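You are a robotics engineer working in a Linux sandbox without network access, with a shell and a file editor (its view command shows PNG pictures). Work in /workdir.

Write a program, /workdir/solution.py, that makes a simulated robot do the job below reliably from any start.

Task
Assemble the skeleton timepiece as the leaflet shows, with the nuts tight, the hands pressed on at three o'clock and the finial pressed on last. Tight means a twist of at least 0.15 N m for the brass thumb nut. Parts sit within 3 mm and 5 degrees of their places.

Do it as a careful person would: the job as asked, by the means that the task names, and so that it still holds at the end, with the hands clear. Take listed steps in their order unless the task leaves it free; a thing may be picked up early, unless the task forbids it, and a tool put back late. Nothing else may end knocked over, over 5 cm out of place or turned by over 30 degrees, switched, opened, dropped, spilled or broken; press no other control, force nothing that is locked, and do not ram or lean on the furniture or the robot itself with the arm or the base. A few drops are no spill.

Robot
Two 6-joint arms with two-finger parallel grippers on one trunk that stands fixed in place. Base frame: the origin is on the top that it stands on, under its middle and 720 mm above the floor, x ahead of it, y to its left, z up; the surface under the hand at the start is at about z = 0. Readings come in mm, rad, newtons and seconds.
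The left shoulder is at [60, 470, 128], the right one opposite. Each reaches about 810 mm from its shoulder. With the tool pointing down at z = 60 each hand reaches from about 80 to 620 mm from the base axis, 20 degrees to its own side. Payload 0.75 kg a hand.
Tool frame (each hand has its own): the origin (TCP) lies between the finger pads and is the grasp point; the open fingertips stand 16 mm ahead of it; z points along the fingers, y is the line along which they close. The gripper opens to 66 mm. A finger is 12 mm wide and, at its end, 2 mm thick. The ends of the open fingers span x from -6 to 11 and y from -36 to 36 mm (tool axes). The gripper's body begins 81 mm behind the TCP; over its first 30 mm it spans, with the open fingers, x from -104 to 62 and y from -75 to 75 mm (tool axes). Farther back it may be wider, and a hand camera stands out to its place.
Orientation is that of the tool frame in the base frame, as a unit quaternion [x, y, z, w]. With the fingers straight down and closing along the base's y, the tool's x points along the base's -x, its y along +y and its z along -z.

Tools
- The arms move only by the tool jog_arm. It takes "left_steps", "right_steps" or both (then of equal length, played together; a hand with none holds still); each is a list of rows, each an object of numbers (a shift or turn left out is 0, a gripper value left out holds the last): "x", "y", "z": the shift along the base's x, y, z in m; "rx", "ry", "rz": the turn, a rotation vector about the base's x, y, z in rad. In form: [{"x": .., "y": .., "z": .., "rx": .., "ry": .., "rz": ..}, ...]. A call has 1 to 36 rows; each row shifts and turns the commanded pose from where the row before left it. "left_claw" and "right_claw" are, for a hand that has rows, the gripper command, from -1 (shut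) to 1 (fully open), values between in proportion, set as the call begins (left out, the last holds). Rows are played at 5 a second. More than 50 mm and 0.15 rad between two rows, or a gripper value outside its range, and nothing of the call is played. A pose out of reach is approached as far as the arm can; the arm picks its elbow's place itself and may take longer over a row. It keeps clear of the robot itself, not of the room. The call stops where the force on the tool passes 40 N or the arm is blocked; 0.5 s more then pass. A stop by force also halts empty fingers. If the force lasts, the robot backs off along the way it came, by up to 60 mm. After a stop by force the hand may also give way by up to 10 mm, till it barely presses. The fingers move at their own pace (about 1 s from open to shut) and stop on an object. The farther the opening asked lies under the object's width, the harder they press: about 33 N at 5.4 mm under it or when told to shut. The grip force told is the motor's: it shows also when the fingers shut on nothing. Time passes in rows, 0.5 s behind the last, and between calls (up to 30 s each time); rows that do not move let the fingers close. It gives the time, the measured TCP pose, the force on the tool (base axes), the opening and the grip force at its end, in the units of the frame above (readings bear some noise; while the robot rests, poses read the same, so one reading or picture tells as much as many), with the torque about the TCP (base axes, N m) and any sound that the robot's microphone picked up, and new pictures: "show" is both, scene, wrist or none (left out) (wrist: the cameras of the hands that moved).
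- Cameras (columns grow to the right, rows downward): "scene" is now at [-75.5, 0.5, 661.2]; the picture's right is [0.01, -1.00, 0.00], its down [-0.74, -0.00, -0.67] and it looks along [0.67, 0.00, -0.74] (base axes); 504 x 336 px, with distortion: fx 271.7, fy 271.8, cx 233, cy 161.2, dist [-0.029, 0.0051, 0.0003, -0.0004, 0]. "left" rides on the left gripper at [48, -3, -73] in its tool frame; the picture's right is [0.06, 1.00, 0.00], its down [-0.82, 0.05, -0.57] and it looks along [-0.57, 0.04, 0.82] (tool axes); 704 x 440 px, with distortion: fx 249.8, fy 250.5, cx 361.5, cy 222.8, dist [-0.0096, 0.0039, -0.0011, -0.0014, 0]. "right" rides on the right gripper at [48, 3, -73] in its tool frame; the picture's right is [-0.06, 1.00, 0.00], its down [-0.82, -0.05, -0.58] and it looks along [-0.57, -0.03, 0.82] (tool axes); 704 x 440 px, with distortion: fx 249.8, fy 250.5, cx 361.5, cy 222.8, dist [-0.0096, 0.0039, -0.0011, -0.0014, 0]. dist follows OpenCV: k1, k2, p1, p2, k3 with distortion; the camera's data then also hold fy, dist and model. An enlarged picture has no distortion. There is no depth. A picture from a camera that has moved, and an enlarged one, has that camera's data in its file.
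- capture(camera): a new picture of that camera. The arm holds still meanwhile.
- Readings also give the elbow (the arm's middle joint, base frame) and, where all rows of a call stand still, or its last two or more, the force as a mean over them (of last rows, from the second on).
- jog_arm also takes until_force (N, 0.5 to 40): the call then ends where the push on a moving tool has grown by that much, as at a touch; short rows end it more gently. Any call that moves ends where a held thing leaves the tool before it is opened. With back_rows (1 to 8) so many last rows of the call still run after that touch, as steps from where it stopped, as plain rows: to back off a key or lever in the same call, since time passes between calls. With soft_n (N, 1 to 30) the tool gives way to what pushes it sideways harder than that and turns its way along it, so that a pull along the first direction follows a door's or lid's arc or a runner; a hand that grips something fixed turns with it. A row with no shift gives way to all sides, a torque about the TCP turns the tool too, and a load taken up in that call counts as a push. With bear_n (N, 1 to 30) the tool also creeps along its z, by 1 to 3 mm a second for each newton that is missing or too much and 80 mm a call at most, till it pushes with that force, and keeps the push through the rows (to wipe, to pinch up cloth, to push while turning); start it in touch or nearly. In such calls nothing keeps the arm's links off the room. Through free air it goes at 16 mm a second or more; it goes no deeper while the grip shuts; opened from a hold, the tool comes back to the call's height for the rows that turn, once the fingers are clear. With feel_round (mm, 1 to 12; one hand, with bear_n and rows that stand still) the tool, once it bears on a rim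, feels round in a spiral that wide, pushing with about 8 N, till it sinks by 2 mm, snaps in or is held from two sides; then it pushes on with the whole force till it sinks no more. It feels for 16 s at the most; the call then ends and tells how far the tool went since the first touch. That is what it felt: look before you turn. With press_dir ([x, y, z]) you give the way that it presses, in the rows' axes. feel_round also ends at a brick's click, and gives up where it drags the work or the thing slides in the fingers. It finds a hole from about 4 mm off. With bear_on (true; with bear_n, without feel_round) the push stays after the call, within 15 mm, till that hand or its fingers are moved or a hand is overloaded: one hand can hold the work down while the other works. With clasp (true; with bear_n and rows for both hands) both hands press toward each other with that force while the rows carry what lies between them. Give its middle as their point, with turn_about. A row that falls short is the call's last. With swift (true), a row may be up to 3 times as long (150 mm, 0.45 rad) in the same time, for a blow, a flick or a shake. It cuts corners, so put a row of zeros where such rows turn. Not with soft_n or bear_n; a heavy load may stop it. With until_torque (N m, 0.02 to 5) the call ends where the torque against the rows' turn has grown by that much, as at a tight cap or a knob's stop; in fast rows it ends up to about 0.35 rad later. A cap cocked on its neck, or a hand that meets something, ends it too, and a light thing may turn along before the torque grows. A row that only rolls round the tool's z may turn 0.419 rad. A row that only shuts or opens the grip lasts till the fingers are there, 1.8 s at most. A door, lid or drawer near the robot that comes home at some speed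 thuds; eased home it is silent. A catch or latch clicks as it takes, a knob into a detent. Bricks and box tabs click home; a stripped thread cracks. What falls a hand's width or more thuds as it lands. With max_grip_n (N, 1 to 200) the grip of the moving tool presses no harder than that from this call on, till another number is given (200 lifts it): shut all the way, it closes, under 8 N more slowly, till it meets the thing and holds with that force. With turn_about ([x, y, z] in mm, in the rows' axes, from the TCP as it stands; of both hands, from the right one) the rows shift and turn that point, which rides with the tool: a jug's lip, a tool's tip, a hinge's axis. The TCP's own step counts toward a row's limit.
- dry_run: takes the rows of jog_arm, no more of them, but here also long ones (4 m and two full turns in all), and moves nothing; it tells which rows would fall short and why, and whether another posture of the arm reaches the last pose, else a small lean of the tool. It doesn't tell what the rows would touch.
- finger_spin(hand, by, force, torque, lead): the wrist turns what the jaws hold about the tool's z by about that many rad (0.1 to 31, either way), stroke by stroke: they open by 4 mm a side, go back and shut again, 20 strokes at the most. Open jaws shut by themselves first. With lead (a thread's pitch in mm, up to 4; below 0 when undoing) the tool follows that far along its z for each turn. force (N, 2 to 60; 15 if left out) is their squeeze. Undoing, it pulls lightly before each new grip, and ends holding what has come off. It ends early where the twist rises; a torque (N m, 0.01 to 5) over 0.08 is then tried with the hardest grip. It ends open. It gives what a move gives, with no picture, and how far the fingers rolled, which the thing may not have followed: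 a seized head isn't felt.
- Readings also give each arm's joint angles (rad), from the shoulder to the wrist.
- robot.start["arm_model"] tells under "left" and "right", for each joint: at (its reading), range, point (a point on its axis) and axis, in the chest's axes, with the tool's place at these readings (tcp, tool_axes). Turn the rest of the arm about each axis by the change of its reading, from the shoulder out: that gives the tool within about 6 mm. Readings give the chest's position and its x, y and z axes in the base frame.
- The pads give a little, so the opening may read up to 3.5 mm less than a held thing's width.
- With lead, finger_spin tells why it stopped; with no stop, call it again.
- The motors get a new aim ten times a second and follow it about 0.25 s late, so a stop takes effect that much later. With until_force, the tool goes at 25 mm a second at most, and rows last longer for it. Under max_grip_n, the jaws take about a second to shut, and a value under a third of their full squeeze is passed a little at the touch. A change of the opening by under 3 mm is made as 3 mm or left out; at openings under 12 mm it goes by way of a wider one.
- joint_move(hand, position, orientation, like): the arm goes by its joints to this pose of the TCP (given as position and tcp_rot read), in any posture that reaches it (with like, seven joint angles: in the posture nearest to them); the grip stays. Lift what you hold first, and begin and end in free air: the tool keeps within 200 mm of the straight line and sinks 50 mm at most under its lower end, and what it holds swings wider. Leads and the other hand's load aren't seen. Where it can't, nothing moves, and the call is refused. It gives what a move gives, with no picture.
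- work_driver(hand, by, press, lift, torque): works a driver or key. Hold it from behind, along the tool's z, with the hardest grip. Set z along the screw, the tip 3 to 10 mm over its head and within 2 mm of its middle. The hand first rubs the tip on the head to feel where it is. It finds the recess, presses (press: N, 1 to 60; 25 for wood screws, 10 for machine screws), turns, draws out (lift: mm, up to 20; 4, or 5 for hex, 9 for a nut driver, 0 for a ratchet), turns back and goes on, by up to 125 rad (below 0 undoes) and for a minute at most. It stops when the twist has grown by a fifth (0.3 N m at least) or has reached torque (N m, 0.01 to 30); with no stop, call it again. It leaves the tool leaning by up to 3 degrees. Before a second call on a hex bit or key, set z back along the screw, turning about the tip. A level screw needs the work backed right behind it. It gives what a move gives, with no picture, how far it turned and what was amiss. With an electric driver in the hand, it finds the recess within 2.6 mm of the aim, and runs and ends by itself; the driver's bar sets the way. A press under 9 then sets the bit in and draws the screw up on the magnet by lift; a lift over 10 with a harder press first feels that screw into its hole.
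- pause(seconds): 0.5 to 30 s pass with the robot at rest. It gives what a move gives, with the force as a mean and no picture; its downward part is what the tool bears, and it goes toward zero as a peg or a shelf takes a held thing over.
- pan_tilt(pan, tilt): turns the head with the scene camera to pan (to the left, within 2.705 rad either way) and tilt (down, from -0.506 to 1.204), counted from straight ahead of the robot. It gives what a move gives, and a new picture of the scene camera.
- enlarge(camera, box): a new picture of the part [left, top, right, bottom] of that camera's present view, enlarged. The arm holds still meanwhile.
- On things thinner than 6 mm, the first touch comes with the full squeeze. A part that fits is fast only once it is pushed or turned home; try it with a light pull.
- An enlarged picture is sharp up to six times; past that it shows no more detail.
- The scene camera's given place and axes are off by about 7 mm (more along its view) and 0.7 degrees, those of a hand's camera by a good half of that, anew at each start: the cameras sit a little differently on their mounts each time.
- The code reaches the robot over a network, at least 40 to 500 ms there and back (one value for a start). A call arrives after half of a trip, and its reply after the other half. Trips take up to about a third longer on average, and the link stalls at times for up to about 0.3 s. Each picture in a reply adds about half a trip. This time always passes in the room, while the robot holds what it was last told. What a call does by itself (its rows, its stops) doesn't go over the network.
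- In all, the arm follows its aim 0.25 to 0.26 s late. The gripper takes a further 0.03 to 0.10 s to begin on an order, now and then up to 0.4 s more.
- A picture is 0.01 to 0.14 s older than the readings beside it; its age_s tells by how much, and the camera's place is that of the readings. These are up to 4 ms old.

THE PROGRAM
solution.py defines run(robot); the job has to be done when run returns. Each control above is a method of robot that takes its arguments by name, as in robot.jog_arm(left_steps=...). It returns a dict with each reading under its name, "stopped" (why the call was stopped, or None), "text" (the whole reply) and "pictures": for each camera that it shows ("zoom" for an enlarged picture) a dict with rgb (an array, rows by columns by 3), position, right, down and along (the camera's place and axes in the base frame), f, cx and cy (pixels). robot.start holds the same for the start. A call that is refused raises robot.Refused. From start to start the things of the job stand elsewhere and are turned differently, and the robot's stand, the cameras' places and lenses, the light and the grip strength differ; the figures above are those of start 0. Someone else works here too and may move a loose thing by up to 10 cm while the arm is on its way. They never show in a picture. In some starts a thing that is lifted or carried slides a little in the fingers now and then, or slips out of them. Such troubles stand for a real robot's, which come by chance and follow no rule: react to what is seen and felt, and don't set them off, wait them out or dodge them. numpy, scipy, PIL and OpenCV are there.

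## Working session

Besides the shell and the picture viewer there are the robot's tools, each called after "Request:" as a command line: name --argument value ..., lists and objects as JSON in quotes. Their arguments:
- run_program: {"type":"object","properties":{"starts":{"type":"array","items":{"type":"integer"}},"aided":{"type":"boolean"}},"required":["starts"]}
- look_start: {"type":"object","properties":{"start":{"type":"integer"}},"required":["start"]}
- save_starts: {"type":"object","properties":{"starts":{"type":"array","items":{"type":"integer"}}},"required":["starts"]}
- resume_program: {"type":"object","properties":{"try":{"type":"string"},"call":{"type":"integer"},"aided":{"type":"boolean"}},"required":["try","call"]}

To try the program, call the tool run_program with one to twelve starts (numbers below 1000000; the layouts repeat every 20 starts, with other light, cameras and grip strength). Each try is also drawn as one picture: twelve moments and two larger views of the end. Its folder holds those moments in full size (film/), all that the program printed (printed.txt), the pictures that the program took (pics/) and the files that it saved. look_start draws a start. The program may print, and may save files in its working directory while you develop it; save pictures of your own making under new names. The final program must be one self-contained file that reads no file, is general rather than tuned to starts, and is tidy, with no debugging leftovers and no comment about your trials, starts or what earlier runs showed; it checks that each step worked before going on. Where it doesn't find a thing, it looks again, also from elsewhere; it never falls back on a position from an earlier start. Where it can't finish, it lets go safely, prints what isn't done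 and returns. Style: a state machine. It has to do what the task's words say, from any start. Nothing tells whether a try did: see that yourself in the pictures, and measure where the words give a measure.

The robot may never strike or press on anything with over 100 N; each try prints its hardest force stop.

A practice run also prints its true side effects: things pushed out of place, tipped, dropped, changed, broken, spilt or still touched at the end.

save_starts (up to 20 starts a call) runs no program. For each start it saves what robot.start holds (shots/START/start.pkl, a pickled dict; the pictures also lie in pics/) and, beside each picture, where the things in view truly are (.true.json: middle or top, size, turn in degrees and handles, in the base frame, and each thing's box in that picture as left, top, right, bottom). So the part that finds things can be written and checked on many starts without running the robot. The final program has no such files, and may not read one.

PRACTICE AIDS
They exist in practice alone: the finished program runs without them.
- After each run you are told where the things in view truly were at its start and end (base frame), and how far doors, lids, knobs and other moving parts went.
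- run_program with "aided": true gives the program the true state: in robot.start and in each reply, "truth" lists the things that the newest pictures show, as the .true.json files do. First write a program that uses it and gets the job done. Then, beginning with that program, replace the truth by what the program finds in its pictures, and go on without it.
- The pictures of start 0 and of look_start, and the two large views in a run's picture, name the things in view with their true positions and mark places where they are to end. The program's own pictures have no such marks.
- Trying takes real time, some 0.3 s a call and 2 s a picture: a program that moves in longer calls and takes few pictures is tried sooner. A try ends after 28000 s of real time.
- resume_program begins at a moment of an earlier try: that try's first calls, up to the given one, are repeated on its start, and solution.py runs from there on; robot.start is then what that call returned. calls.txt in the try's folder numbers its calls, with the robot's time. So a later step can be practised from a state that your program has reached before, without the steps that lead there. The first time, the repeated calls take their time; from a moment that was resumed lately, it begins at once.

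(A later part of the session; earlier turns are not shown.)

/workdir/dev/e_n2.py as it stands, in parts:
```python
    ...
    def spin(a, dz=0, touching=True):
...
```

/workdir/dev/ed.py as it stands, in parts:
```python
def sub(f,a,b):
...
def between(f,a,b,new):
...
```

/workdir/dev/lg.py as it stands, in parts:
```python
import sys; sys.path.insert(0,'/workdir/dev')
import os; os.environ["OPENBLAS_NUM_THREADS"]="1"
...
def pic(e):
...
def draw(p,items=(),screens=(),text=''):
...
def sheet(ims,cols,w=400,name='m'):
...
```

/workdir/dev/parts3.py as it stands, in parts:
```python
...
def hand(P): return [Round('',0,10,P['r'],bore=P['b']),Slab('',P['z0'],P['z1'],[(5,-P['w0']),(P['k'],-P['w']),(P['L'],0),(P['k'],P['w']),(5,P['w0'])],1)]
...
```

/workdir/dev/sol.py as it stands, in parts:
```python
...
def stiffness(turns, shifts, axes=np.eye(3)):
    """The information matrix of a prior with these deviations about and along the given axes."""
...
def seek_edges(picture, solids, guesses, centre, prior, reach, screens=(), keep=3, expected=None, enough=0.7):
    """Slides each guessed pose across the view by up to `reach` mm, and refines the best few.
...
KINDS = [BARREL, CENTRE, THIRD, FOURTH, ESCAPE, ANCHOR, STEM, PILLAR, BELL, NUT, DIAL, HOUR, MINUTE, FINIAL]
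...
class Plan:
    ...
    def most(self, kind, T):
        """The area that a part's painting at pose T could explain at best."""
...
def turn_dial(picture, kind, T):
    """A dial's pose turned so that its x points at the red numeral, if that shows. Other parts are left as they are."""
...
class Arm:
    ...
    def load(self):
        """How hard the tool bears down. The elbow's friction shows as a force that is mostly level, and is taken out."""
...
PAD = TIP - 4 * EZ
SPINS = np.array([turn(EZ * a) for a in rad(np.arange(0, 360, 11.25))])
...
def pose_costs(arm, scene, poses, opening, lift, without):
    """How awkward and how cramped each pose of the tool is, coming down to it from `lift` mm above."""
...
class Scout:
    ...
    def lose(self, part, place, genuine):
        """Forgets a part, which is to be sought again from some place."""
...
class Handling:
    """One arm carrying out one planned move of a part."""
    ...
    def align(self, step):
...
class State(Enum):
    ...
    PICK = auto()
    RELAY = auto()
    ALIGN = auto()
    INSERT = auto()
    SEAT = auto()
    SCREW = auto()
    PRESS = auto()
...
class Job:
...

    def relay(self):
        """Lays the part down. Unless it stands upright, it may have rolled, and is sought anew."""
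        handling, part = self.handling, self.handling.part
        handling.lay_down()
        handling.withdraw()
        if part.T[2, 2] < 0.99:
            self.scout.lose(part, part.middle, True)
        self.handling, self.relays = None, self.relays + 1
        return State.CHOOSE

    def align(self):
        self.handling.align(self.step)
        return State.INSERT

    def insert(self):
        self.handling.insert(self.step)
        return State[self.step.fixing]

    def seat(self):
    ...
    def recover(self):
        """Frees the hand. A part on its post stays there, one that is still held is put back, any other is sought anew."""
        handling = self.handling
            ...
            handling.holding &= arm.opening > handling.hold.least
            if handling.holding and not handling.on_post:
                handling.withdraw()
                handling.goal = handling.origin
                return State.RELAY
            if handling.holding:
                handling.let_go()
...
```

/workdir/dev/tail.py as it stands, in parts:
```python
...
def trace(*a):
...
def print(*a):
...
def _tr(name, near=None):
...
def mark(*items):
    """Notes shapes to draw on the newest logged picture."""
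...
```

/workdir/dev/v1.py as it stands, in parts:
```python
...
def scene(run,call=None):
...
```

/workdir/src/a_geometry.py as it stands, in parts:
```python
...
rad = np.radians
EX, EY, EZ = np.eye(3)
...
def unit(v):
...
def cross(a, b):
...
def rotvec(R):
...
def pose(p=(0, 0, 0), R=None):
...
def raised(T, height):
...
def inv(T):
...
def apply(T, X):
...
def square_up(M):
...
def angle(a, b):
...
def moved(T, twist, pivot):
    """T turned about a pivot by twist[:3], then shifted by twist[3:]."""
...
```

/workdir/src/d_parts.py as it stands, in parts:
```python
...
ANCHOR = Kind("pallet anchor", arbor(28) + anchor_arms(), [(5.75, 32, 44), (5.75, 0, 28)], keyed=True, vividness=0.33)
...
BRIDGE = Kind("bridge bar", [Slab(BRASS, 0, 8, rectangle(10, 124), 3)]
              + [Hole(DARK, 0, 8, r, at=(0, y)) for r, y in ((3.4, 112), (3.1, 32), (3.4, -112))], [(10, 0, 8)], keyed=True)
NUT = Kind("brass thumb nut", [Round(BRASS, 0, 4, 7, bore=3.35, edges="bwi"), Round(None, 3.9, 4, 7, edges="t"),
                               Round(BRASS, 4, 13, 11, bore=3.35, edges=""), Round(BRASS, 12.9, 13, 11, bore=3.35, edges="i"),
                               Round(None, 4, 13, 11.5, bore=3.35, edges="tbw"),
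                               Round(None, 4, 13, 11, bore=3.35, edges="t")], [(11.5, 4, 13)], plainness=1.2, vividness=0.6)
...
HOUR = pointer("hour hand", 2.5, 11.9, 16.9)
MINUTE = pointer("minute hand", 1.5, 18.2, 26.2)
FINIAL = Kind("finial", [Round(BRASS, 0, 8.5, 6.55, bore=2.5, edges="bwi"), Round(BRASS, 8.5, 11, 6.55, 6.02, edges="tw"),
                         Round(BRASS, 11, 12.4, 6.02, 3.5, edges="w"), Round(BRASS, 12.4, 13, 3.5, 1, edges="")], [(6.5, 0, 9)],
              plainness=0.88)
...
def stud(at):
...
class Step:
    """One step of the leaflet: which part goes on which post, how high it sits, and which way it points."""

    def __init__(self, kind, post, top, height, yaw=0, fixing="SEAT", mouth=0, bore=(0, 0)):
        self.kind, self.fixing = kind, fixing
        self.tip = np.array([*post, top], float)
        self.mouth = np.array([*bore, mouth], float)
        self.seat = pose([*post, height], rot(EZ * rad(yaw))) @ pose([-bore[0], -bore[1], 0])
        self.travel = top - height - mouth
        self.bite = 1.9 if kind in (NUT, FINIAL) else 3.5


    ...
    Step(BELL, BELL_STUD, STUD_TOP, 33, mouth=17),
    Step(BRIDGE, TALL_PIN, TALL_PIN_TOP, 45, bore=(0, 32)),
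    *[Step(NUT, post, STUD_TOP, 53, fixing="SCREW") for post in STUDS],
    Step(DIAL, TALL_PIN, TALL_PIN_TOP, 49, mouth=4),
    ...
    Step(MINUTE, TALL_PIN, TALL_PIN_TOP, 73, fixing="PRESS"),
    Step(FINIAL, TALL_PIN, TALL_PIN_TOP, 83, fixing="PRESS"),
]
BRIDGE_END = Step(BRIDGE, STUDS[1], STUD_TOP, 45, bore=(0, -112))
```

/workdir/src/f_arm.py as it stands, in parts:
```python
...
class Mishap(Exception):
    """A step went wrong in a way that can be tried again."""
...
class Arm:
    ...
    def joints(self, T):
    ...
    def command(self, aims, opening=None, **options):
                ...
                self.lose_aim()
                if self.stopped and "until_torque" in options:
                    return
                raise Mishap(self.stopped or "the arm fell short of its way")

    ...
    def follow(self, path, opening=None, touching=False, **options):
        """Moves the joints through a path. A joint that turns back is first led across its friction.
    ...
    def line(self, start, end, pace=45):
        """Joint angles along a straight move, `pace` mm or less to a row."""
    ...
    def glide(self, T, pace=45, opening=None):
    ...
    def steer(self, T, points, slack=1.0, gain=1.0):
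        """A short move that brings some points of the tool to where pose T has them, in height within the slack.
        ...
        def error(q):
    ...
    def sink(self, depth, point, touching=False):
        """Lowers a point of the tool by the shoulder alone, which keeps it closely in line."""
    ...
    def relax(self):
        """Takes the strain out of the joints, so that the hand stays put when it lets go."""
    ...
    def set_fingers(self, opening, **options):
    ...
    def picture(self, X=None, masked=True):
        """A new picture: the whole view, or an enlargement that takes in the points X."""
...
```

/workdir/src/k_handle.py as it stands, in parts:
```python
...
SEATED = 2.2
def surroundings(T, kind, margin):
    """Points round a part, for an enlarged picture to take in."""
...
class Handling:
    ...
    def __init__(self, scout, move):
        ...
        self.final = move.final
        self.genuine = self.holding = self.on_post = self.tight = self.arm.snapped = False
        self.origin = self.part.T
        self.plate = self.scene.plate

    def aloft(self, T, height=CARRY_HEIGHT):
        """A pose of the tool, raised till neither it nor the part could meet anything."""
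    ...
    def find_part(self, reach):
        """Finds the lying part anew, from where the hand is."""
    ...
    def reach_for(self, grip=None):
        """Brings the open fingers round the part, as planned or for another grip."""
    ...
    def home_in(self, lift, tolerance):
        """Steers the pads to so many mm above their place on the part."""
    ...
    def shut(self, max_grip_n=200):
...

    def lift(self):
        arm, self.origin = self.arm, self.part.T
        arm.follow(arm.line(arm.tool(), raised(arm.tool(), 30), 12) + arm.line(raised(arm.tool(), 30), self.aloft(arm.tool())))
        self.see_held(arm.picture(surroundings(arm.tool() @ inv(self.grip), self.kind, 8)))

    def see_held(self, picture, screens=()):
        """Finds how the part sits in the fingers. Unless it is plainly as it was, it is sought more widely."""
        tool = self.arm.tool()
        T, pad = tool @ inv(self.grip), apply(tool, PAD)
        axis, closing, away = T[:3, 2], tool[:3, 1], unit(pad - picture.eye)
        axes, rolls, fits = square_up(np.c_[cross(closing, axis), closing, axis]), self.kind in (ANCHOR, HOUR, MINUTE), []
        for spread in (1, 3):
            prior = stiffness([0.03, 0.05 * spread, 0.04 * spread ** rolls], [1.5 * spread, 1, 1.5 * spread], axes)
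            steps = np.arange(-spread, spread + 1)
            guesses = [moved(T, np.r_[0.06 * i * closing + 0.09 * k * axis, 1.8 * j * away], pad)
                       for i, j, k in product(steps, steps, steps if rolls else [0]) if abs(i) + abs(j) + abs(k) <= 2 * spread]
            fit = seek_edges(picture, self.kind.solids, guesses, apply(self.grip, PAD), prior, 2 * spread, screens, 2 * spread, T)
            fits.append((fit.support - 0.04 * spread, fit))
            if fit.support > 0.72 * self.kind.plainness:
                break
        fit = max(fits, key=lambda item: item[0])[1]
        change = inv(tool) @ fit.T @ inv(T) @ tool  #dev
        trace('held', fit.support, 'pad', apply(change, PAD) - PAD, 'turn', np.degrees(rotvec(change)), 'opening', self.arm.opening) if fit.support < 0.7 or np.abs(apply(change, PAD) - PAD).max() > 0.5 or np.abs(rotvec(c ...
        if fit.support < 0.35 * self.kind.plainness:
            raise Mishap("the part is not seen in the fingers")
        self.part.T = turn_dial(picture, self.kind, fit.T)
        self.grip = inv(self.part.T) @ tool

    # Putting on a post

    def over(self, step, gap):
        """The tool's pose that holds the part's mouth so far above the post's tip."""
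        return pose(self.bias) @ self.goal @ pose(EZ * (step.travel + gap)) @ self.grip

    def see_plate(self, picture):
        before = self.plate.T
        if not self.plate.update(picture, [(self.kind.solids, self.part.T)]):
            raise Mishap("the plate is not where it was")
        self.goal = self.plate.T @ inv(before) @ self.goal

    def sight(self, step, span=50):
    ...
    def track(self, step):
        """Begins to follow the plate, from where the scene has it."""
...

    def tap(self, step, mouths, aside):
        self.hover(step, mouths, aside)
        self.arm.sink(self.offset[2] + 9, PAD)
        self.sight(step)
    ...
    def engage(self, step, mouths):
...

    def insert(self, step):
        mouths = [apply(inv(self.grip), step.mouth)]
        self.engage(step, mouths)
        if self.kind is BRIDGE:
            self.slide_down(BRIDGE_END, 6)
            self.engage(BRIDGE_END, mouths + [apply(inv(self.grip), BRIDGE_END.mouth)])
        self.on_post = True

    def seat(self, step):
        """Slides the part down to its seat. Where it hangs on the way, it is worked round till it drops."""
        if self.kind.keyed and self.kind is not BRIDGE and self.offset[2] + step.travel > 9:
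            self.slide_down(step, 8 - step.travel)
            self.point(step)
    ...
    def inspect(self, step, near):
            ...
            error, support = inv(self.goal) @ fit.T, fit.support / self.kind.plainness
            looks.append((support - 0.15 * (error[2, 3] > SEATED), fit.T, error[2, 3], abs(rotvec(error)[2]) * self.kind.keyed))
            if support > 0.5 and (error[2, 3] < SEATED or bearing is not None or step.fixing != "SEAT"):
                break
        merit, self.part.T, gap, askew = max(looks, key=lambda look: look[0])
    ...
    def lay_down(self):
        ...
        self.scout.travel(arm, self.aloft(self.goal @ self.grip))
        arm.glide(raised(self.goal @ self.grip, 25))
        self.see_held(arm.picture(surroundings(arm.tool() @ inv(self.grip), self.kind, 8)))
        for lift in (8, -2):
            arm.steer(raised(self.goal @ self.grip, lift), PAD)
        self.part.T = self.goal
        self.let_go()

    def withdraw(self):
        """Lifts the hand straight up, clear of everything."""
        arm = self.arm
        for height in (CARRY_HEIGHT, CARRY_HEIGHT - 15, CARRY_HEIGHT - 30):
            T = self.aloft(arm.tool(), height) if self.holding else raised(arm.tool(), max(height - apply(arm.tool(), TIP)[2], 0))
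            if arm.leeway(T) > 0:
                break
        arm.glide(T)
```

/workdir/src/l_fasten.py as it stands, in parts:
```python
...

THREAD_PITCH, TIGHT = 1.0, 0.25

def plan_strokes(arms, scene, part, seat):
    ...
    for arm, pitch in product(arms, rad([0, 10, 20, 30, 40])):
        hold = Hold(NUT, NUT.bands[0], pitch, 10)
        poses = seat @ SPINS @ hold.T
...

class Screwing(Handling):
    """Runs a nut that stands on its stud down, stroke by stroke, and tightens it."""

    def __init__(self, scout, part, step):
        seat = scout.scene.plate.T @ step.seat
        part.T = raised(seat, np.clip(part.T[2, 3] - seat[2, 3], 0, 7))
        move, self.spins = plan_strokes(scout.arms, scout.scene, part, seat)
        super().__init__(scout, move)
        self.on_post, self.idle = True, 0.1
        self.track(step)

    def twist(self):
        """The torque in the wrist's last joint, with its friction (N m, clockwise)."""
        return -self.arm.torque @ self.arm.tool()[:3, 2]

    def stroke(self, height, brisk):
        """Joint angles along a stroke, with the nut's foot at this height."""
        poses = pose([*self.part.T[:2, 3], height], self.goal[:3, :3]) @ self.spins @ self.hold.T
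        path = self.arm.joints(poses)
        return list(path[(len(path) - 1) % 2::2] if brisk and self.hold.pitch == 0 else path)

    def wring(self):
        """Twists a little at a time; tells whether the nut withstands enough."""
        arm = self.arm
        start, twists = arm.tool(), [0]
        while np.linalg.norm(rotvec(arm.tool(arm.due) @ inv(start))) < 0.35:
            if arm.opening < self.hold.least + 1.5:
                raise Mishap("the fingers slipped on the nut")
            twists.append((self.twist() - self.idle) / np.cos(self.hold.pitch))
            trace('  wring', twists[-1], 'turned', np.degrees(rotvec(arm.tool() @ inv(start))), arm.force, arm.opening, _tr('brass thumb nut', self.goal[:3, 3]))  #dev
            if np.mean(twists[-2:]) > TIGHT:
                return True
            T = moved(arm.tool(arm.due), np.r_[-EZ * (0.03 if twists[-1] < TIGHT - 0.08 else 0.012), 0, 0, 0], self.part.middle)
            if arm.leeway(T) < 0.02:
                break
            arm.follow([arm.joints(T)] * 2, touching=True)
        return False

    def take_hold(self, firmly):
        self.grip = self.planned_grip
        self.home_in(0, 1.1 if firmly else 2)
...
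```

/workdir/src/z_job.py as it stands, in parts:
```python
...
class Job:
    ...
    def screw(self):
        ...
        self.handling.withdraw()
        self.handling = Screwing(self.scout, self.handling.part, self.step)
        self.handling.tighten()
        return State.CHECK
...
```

```bash
cd /workdir && cp -r src /tmp/src_042 && cat > /tmp/e1.py <<'EOF'
import sys; sys.path.insert(0,'/workdir/dev')
from ed import *
# ---- nuts
sub('l_fasten.py','THREAD_PITCH, TIGHT = 1.0, 0.25','THREAD_PITCH, FREE_TURNS = 1.0, 5.8\nRESISTING, TIGHT = 0.12, 0.2')
sub('l_fasten.py','NUT.bands[0], pitch, 10)','NUT.bands[0], pitch, 9)')
between('l_fasten.py','class Screwing(Handling):',None,'''class Screwing(Handling):
    """Runs a nut that stands on its stud down, stroke by stroke, and tightens it."""

    def __init__(self, scout, part, step):
        seat = scout.scene.plate.T @ step.seat
        part.T = raised(seat, np.clip(part.T[2, 3] - seat[2, 3], 0, 7))
        move, self.spins = plan_strokes(scout.arms, scout.scene, part, seat)
        super().__init__(scout, move)
        self.on_post = self.engaged = True
        self.friction, self.turns, self.stalls, self.heights = 0.1, 0, 0, []
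        self.track(step)

    def twist(self):
        """The torque in the wrist's last joint, with its friction (N m, clockwise)."""
        return -self.arm.torque @ self.arm.tool()[:3, 2]

    def stroke(self, spins, height):
        """Joint angles along a stroke, with the nut's foot at this height."""
        path = self.arm.joints(pose([*self.part.T[:2, 3], height], self.goal[:3, :3]) @ spins @ self.hold.T)
        return list(path[(len(path) - 1) % 2::2] if self.hold.pitch == 0 else path)

    def take_hold(self, spin, max_grip_n, tolerance):
        self.grip = spin @ self.hold.T
        self.home_in(0, tolerance)
        self.shut(max_grip_n)

    def run_down(self, turns):
        """A brisk stroke with a light grip, of so many turns at most."""
        spins = self.spins[:int(turns * len(SPINS)) + 1]
        self.take_hold(spins[0], 8, 2)
        self.turns += (len(spins) - 1) / len(SPINS)
        self.arm.follow(self.stroke(spins, self.part.T[2, 3] - 2), touching=True, swift=True)
        trace('stroke', self.heights[-1] - self.goal[2, 3], 'turns', self.turns, 'twist', self.twist(), self.arm.opening, _tr('brass thumb nut', self.goal[:3, 3]))  #dev

    def wring(self):
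        """A stroke in steps with a firm grip, in small ones where the nut resists; tells whether it withstands enough.

        The fingers hold best on the knurl's flats, so each stroke after one that stalled begins at another spin.
        """
        arm, first = self.arm, (0, 2, 1, 3)[self.stalls % 4]
        self.take_hold(self.spins[first], 26, 1.1)
        room, twists = 2 * np.pi * (len(self.spins) - 1 - first) / len(SPINS), [0, 0]
        try:
            while room > 0.1 and sum(twist > RESISTING for twist in twists) < 7:
                step = 0.015 if twists[-1] > RESISTING else 0.03 if self.stalls and len(twists) < 5 else 0.19
                T = moved(arm.tool(arm.due), np.r_[-EZ * step, 0, 0, 0], self.part.middle)
                arm.follow([arm.joints(T)] * 2, touching=True)
                room -= step
                twists.append((self.twist() - self.friction) / np.cos(self.hold.pitch))
                trace('  wring', twists[-1], 'step', step, arm.force, arm.opening, _tr('brass thumb nut', self.goal[:3, 3]))  #dev
                if arm.opening < self.hold.least + 1.5:
                    break
                if min(twists[-3:]) > RESISTING and np.mean(twists[-3:]) > TIGHT:
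                    return True
        finally:
            self.stalls += room > 0.1
        return False

    def turn_back(self):
        """Opens the fingers and takes them back to where a stroke begins; that shows the wrist's friction, too."""
        arm = self.arm
        with suppress(Mishap):
            arm.relax()
        with suppress(Mishap):
            arm.set_fingers(self.hold.opening)
        self.holding = False
        back = self.stroke(self.spins, max(self.part.T[2, 3] - 0.5, self.goal[2, 3] - 2))[::-1]
        back = back[np.abs(np.array(back)[:, 5] - arm.q[5]).argmin():]
        arm.follow(back, swift=True)
        if len(back) > 2:
            self.friction += 0.3 * (np.clip(-self.twist(), 0.05, 0.2) - self.friction)

    def tighten(self):
        """The turns so far are counted, and checked against how far the nut has sunk."""
        self.reach_for()
        for _ in range(14 * len(SPINS) // len(self.spins)):
            if not self.find_part(4):
                raise Mishap("the nut is not seen on its stud")
            self.heights.append(self.part.T[2, 3])
            left = FREE_TURNS - min(self.turns, (max(self.heights[:2]) - self.heights[-1]) / THREAD_PITCH + 1)
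            with suppress(Mishap):
                if left > 0.1 and not self.stalls:
                    self.run_down(left)
                elif self.wring():
                    self.tight = True
                    return
            self.turn_back()
        raise Mishap("it did not get tight")
''')
sub('z_job.py','''        self.handling = Screwing(self.scout, self.handling.part, self.step)
''','''        if not isinstance(self.handling, Screwing):
            self.handling = Screwing(self.scout, self.handling.part, self.step)
''')
sub('f_arm.py','''                if self.stopped and "until_torque" in options:
                    return
''','')
# ---- flags
sub('k_handle.py','self.genuine = self.holding = self.on_post = self.tight','self.genuine = self.holding = self.on_post = self.engaged = self.tight')
between('k_handle.py','    def insert(self, step):','    def seat(self, step):','''    def insert(self, step):
        """Gets the part onto its post. The bridge goes onto the tall pin first, then onto the farther stud."""
        mouths, self.on_post = [apply(inv(self.grip), step.mouth)], True
        self.engage(step, mouths)
        if self.kind is BRIDGE:
            self.slide_down(BRIDGE_END, 6)
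            if angle(self.part.T[:3, 2], EZ) > rad(6):
                raise Mishap("the bridge hangs on the tall pin")
            self.engage(BRIDGE_END, mouths + [apply(inv(self.grip), BRIDGE_END.mouth)])
        self.engaged = self.kind is not BRIDGE

''')
sub('d_parts.py','''    """One step of the leaflet: which part goes on which post, how high it sits, and which way it points."""

    def __init__(self, kind, post, top, height, yaw=0, fixing="SEAT", mouth=0, bore=(0, 0)):
        self.kind, self.fixing = kind, fixing
''','''    """One step of the leaflet: which part goes on which post, how high it sits, and which way it points.

    `mouth` is how high in the part its bore begins, `bite` how deep the post has to go in to be surely in the bore.
    """

    def __init__(self, kind, post, top, height, yaw=0, fixing="SEAT", mouth=0, bore=(0, 0), bite=3.5):
        self.kind, self.fixing, self.bite = kind, fixing, bite
''')
sub('d_parts.py','''        self.bite = 1.9 if kind in (NUT, FINIAL) else 3.5
''','')
sub('d_parts.py','45, bore=(0, 32)),','45, bore=(0, 32), bite=6.3),')
sub('d_parts.py','53, fixing="SCREW")','53, fixing="SCREW", bite=1.9)')
sub('d_parts.py','83, fixing="PRESS")','83, fixing="PRESS", bite=1.9)')
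sub('k_handle.py','self.arm.sink(self.offset[2] + 9, PAD)','self.arm.sink(self.offset[2] + max(9, step.bite + 5), PAD)')
# ---- see_held
between('k_handle.py','    def lift(self):','    # Putting on a post','''    def lift(self):
        arm, self.origin = self.arm, (self.part.T, self.arm.tool())
        arm.follow(arm.line(arm.tool(), raised(arm.tool(), 30), 12) + arm.line(raised(arm.tool(), 30), self.aloft(arm.tool())))
        self.look_at_held()
        self.check_grip()

    def look_at_held(self):
        self.see_held(self.arm.picture(surroundings(self.arm.tool() @ inv(self.grip), self.kind, 14)))

    def see_held(self, picture, screens=()):
        """Finds how the part sits in the fingers. Unless it is plainly as it was, it is sought ever more widely."""
        tool = self.arm.tool()
        T, pad = tool @ inv(self.grip), apply(tool, PAD)
        axis, closing, away = T[:3, 2], tool[:3, 1], unit(pad - picture.eye)
        axes, fits = square_up(np.c_[cross(closing, axis), closing, axis]), []
        for tips, depths, pace, enough in (1, 1, 1, 0.72), (3, 3, 1, 0.55), (9, 3, 2, 0):
            rolls, spread = (self.kind in (ANCHOR, HOUR, MINUTE)) * min(tips, 3) // pace, tips * pace
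            prior = stiffness([0.03, 0.05 * spread, 0.04 * max(rolls, 1)], [1.5 * spread, 1, 1.5 * spread], axes)
            guesses = [moved(T, pace * np.r_[0.06 * i * closing + 0.09 * k * axis, 1.8 * j * away], pad)
                       for i, j, k in product(*[range(-n, n + 1) for n in (tips, depths, rolls)]) if abs(i) + abs(j) + abs(k) <= 2 * tips]
            fit = seek_edges(picture, self.kind.solids, guesses, apply(self.grip, PAD), prior, 2 * tips, screens, 2 * depths, T)
            fits.append((fit.support - 0.04 * min(tips, 5), fit))
            if max(fit.support for _, fit in fits) > enough * self.kind.plainness:
                break
        fit = max(fits, key=lambda item: item[0])[1]
        change = inv(tool) @ fit.T @ inv(T) @ tool  #dev
        trace('held', fit.support, 'tiers', len(fits), 'pad', apply(change, PAD) - PAD, 'turn', np.degrees(rotvec(change)), 'opening', self.arm.opening) if fit.support < 0.7 or np.abs(apply(change, PAD) - PAD).max() > 0.5 or np.abs(rotvec(change)).max() > 0.02 else 0; mark((self.kind, fit.T))  #dev
        if fit.support < 0.35 * self.kind.plainness or self.arm.opening < self.hold.least:
            raise Mishap("the part is not seen in the fingers")
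        self.part.T = turn_dial(picture, self.kind, fit.T)
        self.grip = inv(self.part.T) @ tool

    def awkwardness(self, goal):
        """How much harder it is to put the part at a goal as it is held now than as it was meant to be held."""
        poses = goal @ np.array([self.grip, self.planned_grip])
        now, planned = pose_costs(self.arm, self.scene, poses, self.hold.width, 15, self.part)
        return now - planned

    def check_grip(self):
        slid = inv(self.grip) @ self.planned_grip
        tipped = angle((self.grip @ inv(self.planned_grip))[:3, 2], EZ) > rad(8) or np.linalg.norm(apply(slid, PAD) - PAD) > 5
        trace('slid', np.degrees(rotvec(slid)), apply(slid, PAD) - PAD, self.awkwardness(self.goal)) if tipped else 0  #dev
        if tipped and self.awkwardness(self.goal) > 20:
            raise Mishap("the part has slid too far in the fingers")

''')
sub('k_handle.py','''        self.origin = self.part.T
        self.plate = self.scene.plate''','''        self.origin, self.plate = None, self.scene.plate''')
sub('k_handle.py','''    def tap(self, step, mouths, aside):
''','''    def tap(self, step, mouths, aside):
        self.check_grip()
''')
sub('k_handle.py','''        self.see_held(arm.picture(surroundings(arm.tool() @ inv(self.grip), self.kind, 8)))
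        for lift in (8, -2):
            arm.steer(raised(self.goal @ self.grip, lift), PAD)
        self.part.T = self.goal
        self.let_go()
''','''        for lift in (8, -2):
            arm.steer(raised(self.goal @ self.grip, lift), PAD)
        self.part.T = self.goal
        self.let_go()

    def put_back(self):
        """Sets the part down where it was taken: as it lay or, if it has slid too far for that, with the hand as it was."""
        self.withdraw()
        with suppress(Mishap):
            self.look_at_held()
        self.goal, tool = self.origin
        if self.awkwardness(self.goal) > 20:
            ground, lowest = (apply(T, self.kind.corners)[:, 2].min() for T in (self.goal, tool @ inv(self.grip)))
            self.goal = raised(tool @ inv(self.grip), max(ground - lowest, 0))
        self.lay_down()
''')
sub('k_handle.py','''        arm.glide(raised(self.goal @ self.grip, 25))
''','''        arm.glide(raised(self.goal @ self.grip, 25))
        with suppress(Mishap):
            self.look_at_held()
''')
# ---- inspect
sub('k_handle.py','''            looks.append((support - 0.15 * (error[2, 3] > SEATED), fit.T, error[2, 3], abs(rotvec(error)[2]) * self.kind.keyed))
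            if support > 0.5 and (error[2, 3] < SEATED or bearing is not None or step.fixing != "SEAT"):
''','''            gap, askew = error[2, 3], abs(rotvec(error)[2]) * self.kind.keyed
            doubtful = gap > SEATED or askew > rad(4)
            looks.append((support - 0.15 * doubtful, fit.T, gap, askew))
            if support > 0.5 and (not doubtful or bearing is not None):
''')
EOF
python /tmp/e1.py && grep -n "def angle" -A4 src/a_geometry.py
```

```text
77:def angle(a, b):
78-    return float(np.arccos(np.clip(unit(a) @ unit(b), -1, 1)))
79-
80-
81-def heading(v):
```

```bash
cd /workdir && cat > /tmp/e2.py <<'EOF'
import sys; sys.path.insert(0,'/workdir/dev')
from ed import *
between('k_handle.py','    def check_grip(self):','    # Putting on a post','''    def check_grip(self):
        now, planned = self.grip, self.planned_grip
        slid = angle(now[2, :3], planned[2, :3]) > rad(8) or np.linalg.norm(apply(now, PAD) - apply(planned, PAD)) > 5
        trace('slid', np.degrees(angle(now[2, :3], planned[2, :3])), apply(now, PAD) - apply(planned, PAD), self.awkwardness(self.goal)) if slid else 0  #dev
        if slid and self.awkwardness(self.goal) > 20:
            raise Mishap("the part has slid too far in the fingers")

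''')
sub('k_handle.py','''        for lift in (8, -2):
            arm.steer(raised(self.goal @ self.grip, lift), PAD)
''','''        arm.steer(raised(self.goal @ self.grip, 8), PAD)
        with suppress(Mishap):
            arm.steer(raised(self.goal @ self.grip, -2), PAD)
''')
between('l_fasten.py','    def wring(self):','    def turn_back','''    def wring(self):
        """A stroke in steps with a firm grip, in small ones where the nut resists; tells whether it withstands enough.

        The fingers hold best on the knurl's flats, so each such stroke begins at another spin.
        """
        arm, first, wary = self.arm, (0, 2, 1, 3)[self.wrings % 4], self.wrings > 0
        self.take_hold(self.spins[first], 26, 1.1)
        self.wrings += 1
        room, twists = 2 * np.pi * (len(self.spins) - 1 - first) / len(SPINS), [0, 0]
        while room > 0.1 and sum(twist > RESISTING for twist in twists) < 7:
            step = 0.015 if twists[-1] > RESISTING else 0.03 if wary and len(twists) < 5 else 0.19
            T = moved(arm.tool(arm.due), np.r_[-EZ * step, 0, 0, 0], self.part.middle)
            arm.follow([arm.joints(T)] * 2, touching=True)
            room -= step
            twists.append((self.twist() - self.friction) / np.cos(self.hold.pitch))
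            trace('  wring', twists[-1], 'step', step, arm.force, arm.opening, _tr('brass thumb nut', self.goal[:3, 3]))  #dev
            if arm.opening < self.hold.least + 1.5:
                break
            if min(twists[-3:]) > RESISTING and np.mean(twists[-3:]) > TIGHT:
                return True
        return False

''')
sub('l_fasten.py','self.turns, self.stalls,','self.turns, self.wrings,')
sub('l_fasten.py','left > 0.1 and not self.stalls','left > 0.2 and not self.wrings')
sub('l_fasten.py','''        with suppress(Mishap):
            arm.relax()
''','')
sub('z_job.py','    RELAY = auto()\n','    RELAY = auto()\n    PUT_BACK = auto()\n    LEAVE = auto()\n')
between('z_job.py','    def relay(self):','    def align(self):','''    def relay(self):
        self.handling.lay_down()
        return State.LEAVE

    def put_back(self):
        self.handling.put_back()
        return State.LEAVE

    def leave(self):
        """Leaves a part that was laid down. Unless it stands upright, it may have rolled, and is sought anew."""
        handling, part = self.handling, self.handling.part
        handling.withdraw()
        if part.T[2, 2] < 0.99:
            self.scout.lose(part, part.middle, True)
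        self.handling, self.relays = None, self.relays + 1
        return State.CHOOSE

''')
sub('z_job.py','''            if handling.holding and not handling.on_post:
                handling.withdraw()
                handling.goal = handling.origin
                return State.RELAY
''','''            if handling.holding and not handling.engaged:
                handling.on_post = False
                return State.PUT_BACK
''')
sub('z_job.py','''"""Frees the hand. A part on its post stays there, one that is still held is put back, any other is sought anew."""''','''"""Frees the hand. A part that may be on its post stays there, one that is merely held is put back, any other is sought anew."""''')
EOF
python /tmp/e2.py && python dev/build.py && cat > dev/t32.py <<'EOF'
from lg import *
import gzip
from types import SimpleNamespace as NS
import sol
sol.trace=lambda *a: print(*[np.round(v,2) if isinstance(v,(float,np.ndarray)) else v for v in a])
sol.mark=lambda *a: None
ims=[]
for run,call,prev in (('042_start31',437,None),('042_start31',441,None),('042_start25',521,519),('042_start25',525,519),('042_start29',546,544)):
    L=load(run); e=[x for x in L if x['call']==call][0]
    if prev:
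        p=[x for x in L if x['call']==prev][0]; name,T=p['marks'][0]; grip=inv(T)@p['tool']
    else:
        p=[x for x in L if x['call']==437][0]; name=p['marks'][0][0]; kind={k.name:k for k in KINDS+[BRIDGE]}[name]
        # expected pose from the box points
        X=p['X']; C=X.reshape(-1,6,3).mean(1); A=kind.corners; 
        U,_,Vt=np.linalg.svd((C-C.mean(0)).T@(A-A.mean(0))); R=U@np.diag([1,1,np.linalg.det(U@Vt)])@Vt; T=pose(C.mean(0)-R@A.mean(0),R); grip=inv(T)@p['tool']
    kind={k.name:k for k in KINDS+[BRIDGE]}[name]
    h=Handling.__new__(Handling); h.kind=kind; h.grip=grip; h.part=NS(T=None); h.arm=NS(tool=lambda:e['tool'],opening=e['opening']); h.hold=NS(least=0)
    t=time.time(); P=pic(e)
    try: h.see_held(P)
    except Mishap as m: print(m); h.part.T=e['tool']@inv(grip)
    tr=[(t['centre'],t['tilt']) for t in e['truth'] if t['name']==name]
    print(run,call,name,'%.1fs'%(time.time()-t),apply(h.part.T,kind.centre),np.degrees(angle(h.part.T[:3,2],EZ)),tr)
    ims.append(draw(P,[(kind.solids,h.part.T),(kind.solids,e['tool']@inv(grip))],text=str(call)))
sheet(ims,3,520)
EOF
cd dev && python t32.py
```

```text
held 0.6 tiers 3 pad [-1.17  0.44 16.19] turn [-2.78  7.9   0.08] opening 14.3
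042_start31 437 brass pillar 0.5s [242.27 125.14 154.16] 8.634106882402724 [([248.0, 365.0, 8.0], 90), ([246.0, 126.0, 155.0], 9)]
held 0.31 tiers 3 pad [2.51 0.94 8.19] turn [-0.04  0.15 -0.14] opening 14.3
the part is not seen in the fingers
042_start31 441 brass pillar 0.5s [243.4  123.87  58.13] 0.28468838603154717 [([248.0, 365.0, 8.0], 90), ([247.0, 125.0, 43.0], 9)]
held 0.68 tiers 3 pad [-1.13 -0.76 10.77] turn [-0.99 47.84  2.56] opening 50.1
042_start25 521 steel bell 0.3s [462.85 -48.81  74.26] 48.513861559051186 [([461.0, -48.0, 85.0], 43)]
held 0.52 tiers 3 pad [ 3.44 -1.94  0.2 ] turn [ -0.82 -50.43  -1.59] opening 49.9
042_start25 525 steel bell 0.3s [ 469.45 -316.25   41.25] 50.20239510235422 [([476.0, -310.0, 43.0], 43)]
held 0.55 tiers 3 pad [ 8.66 -0.38 -9.78] turn [-0.17 15.6  -0.25] opening 19.8
042_start29 546 bridge bar 0.6s [393.28  14.11 122.  ] 13.053532855252348 [([395.0, 3.0, 122.0], 14)]
```

View /workdir/view/m.png

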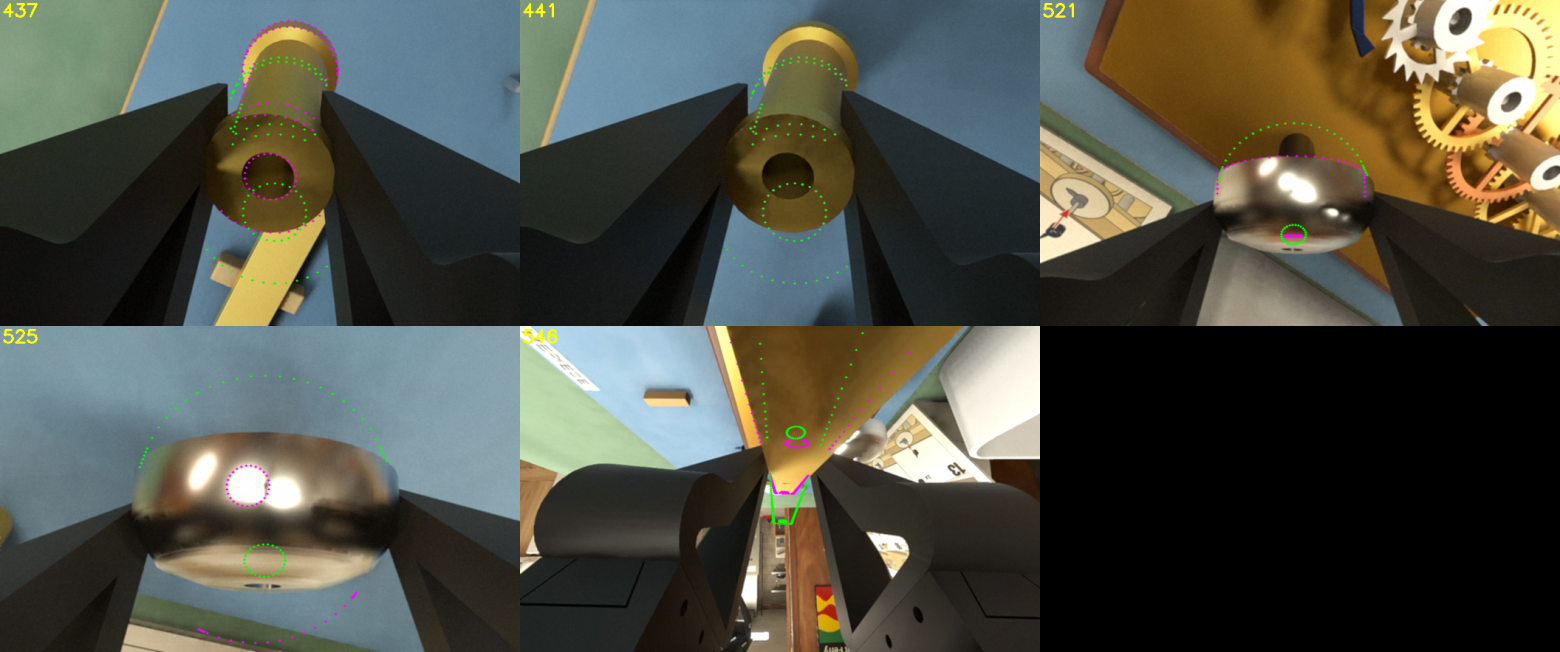

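```bash
cd /workdir && cat > dev/s3.py <<'EOF'
import re,sys,glob,collections
D=collections.defaultdict(list)
for f in sum([glob.glob('/workdir/runs/%s_*/trace.txt'%r) for r in sys.argv[1:]],[]):
    k=None
    for l in open(f):
        w=l.split()
        if w[1]=='==': k=' '.join(w[2:4])
        if w[1]=='held' and float(w[2])<0.62: D[k].append('%s@%s%s'%(w[2],f.split('/')[-2][4:].replace('start','s'),w[0]))
for k,v in D.items(): print(k,len(v),sorted(v)[:14])
EOF
python dev/s3.py 042 040 | cut -c1-330
```

```text
brass pillar 12 ['0.22@s31#449', '0.23@s31#453', '0.23@s31#457', '0.23@s31#461', '0.23@s31#469', '0.23@s31#477', '0.23@s31#481', '0.24@s31#465', '0.25@s31#445', '0.27@s31#441', '0.27@s31#473', '0.31@s31#437']
minute hand 2 ['0.58@s25#1288', '0.61@s20#1314']
bridge bar 2 ['0.31@s29#546', '0.42@s17#902']
steel bell 7 ['0.26@s25#525', '0.26@s25#533', '0.28@s25#529', '0.29@s25#541', '0.33@s25#521', '0.37@s25#537', '0.41@s25#545']
finial right 2 ['0.54@s25#1383', '0.56@s25#1381']
pallet anchor 1 ['0.61@s17#412']
```

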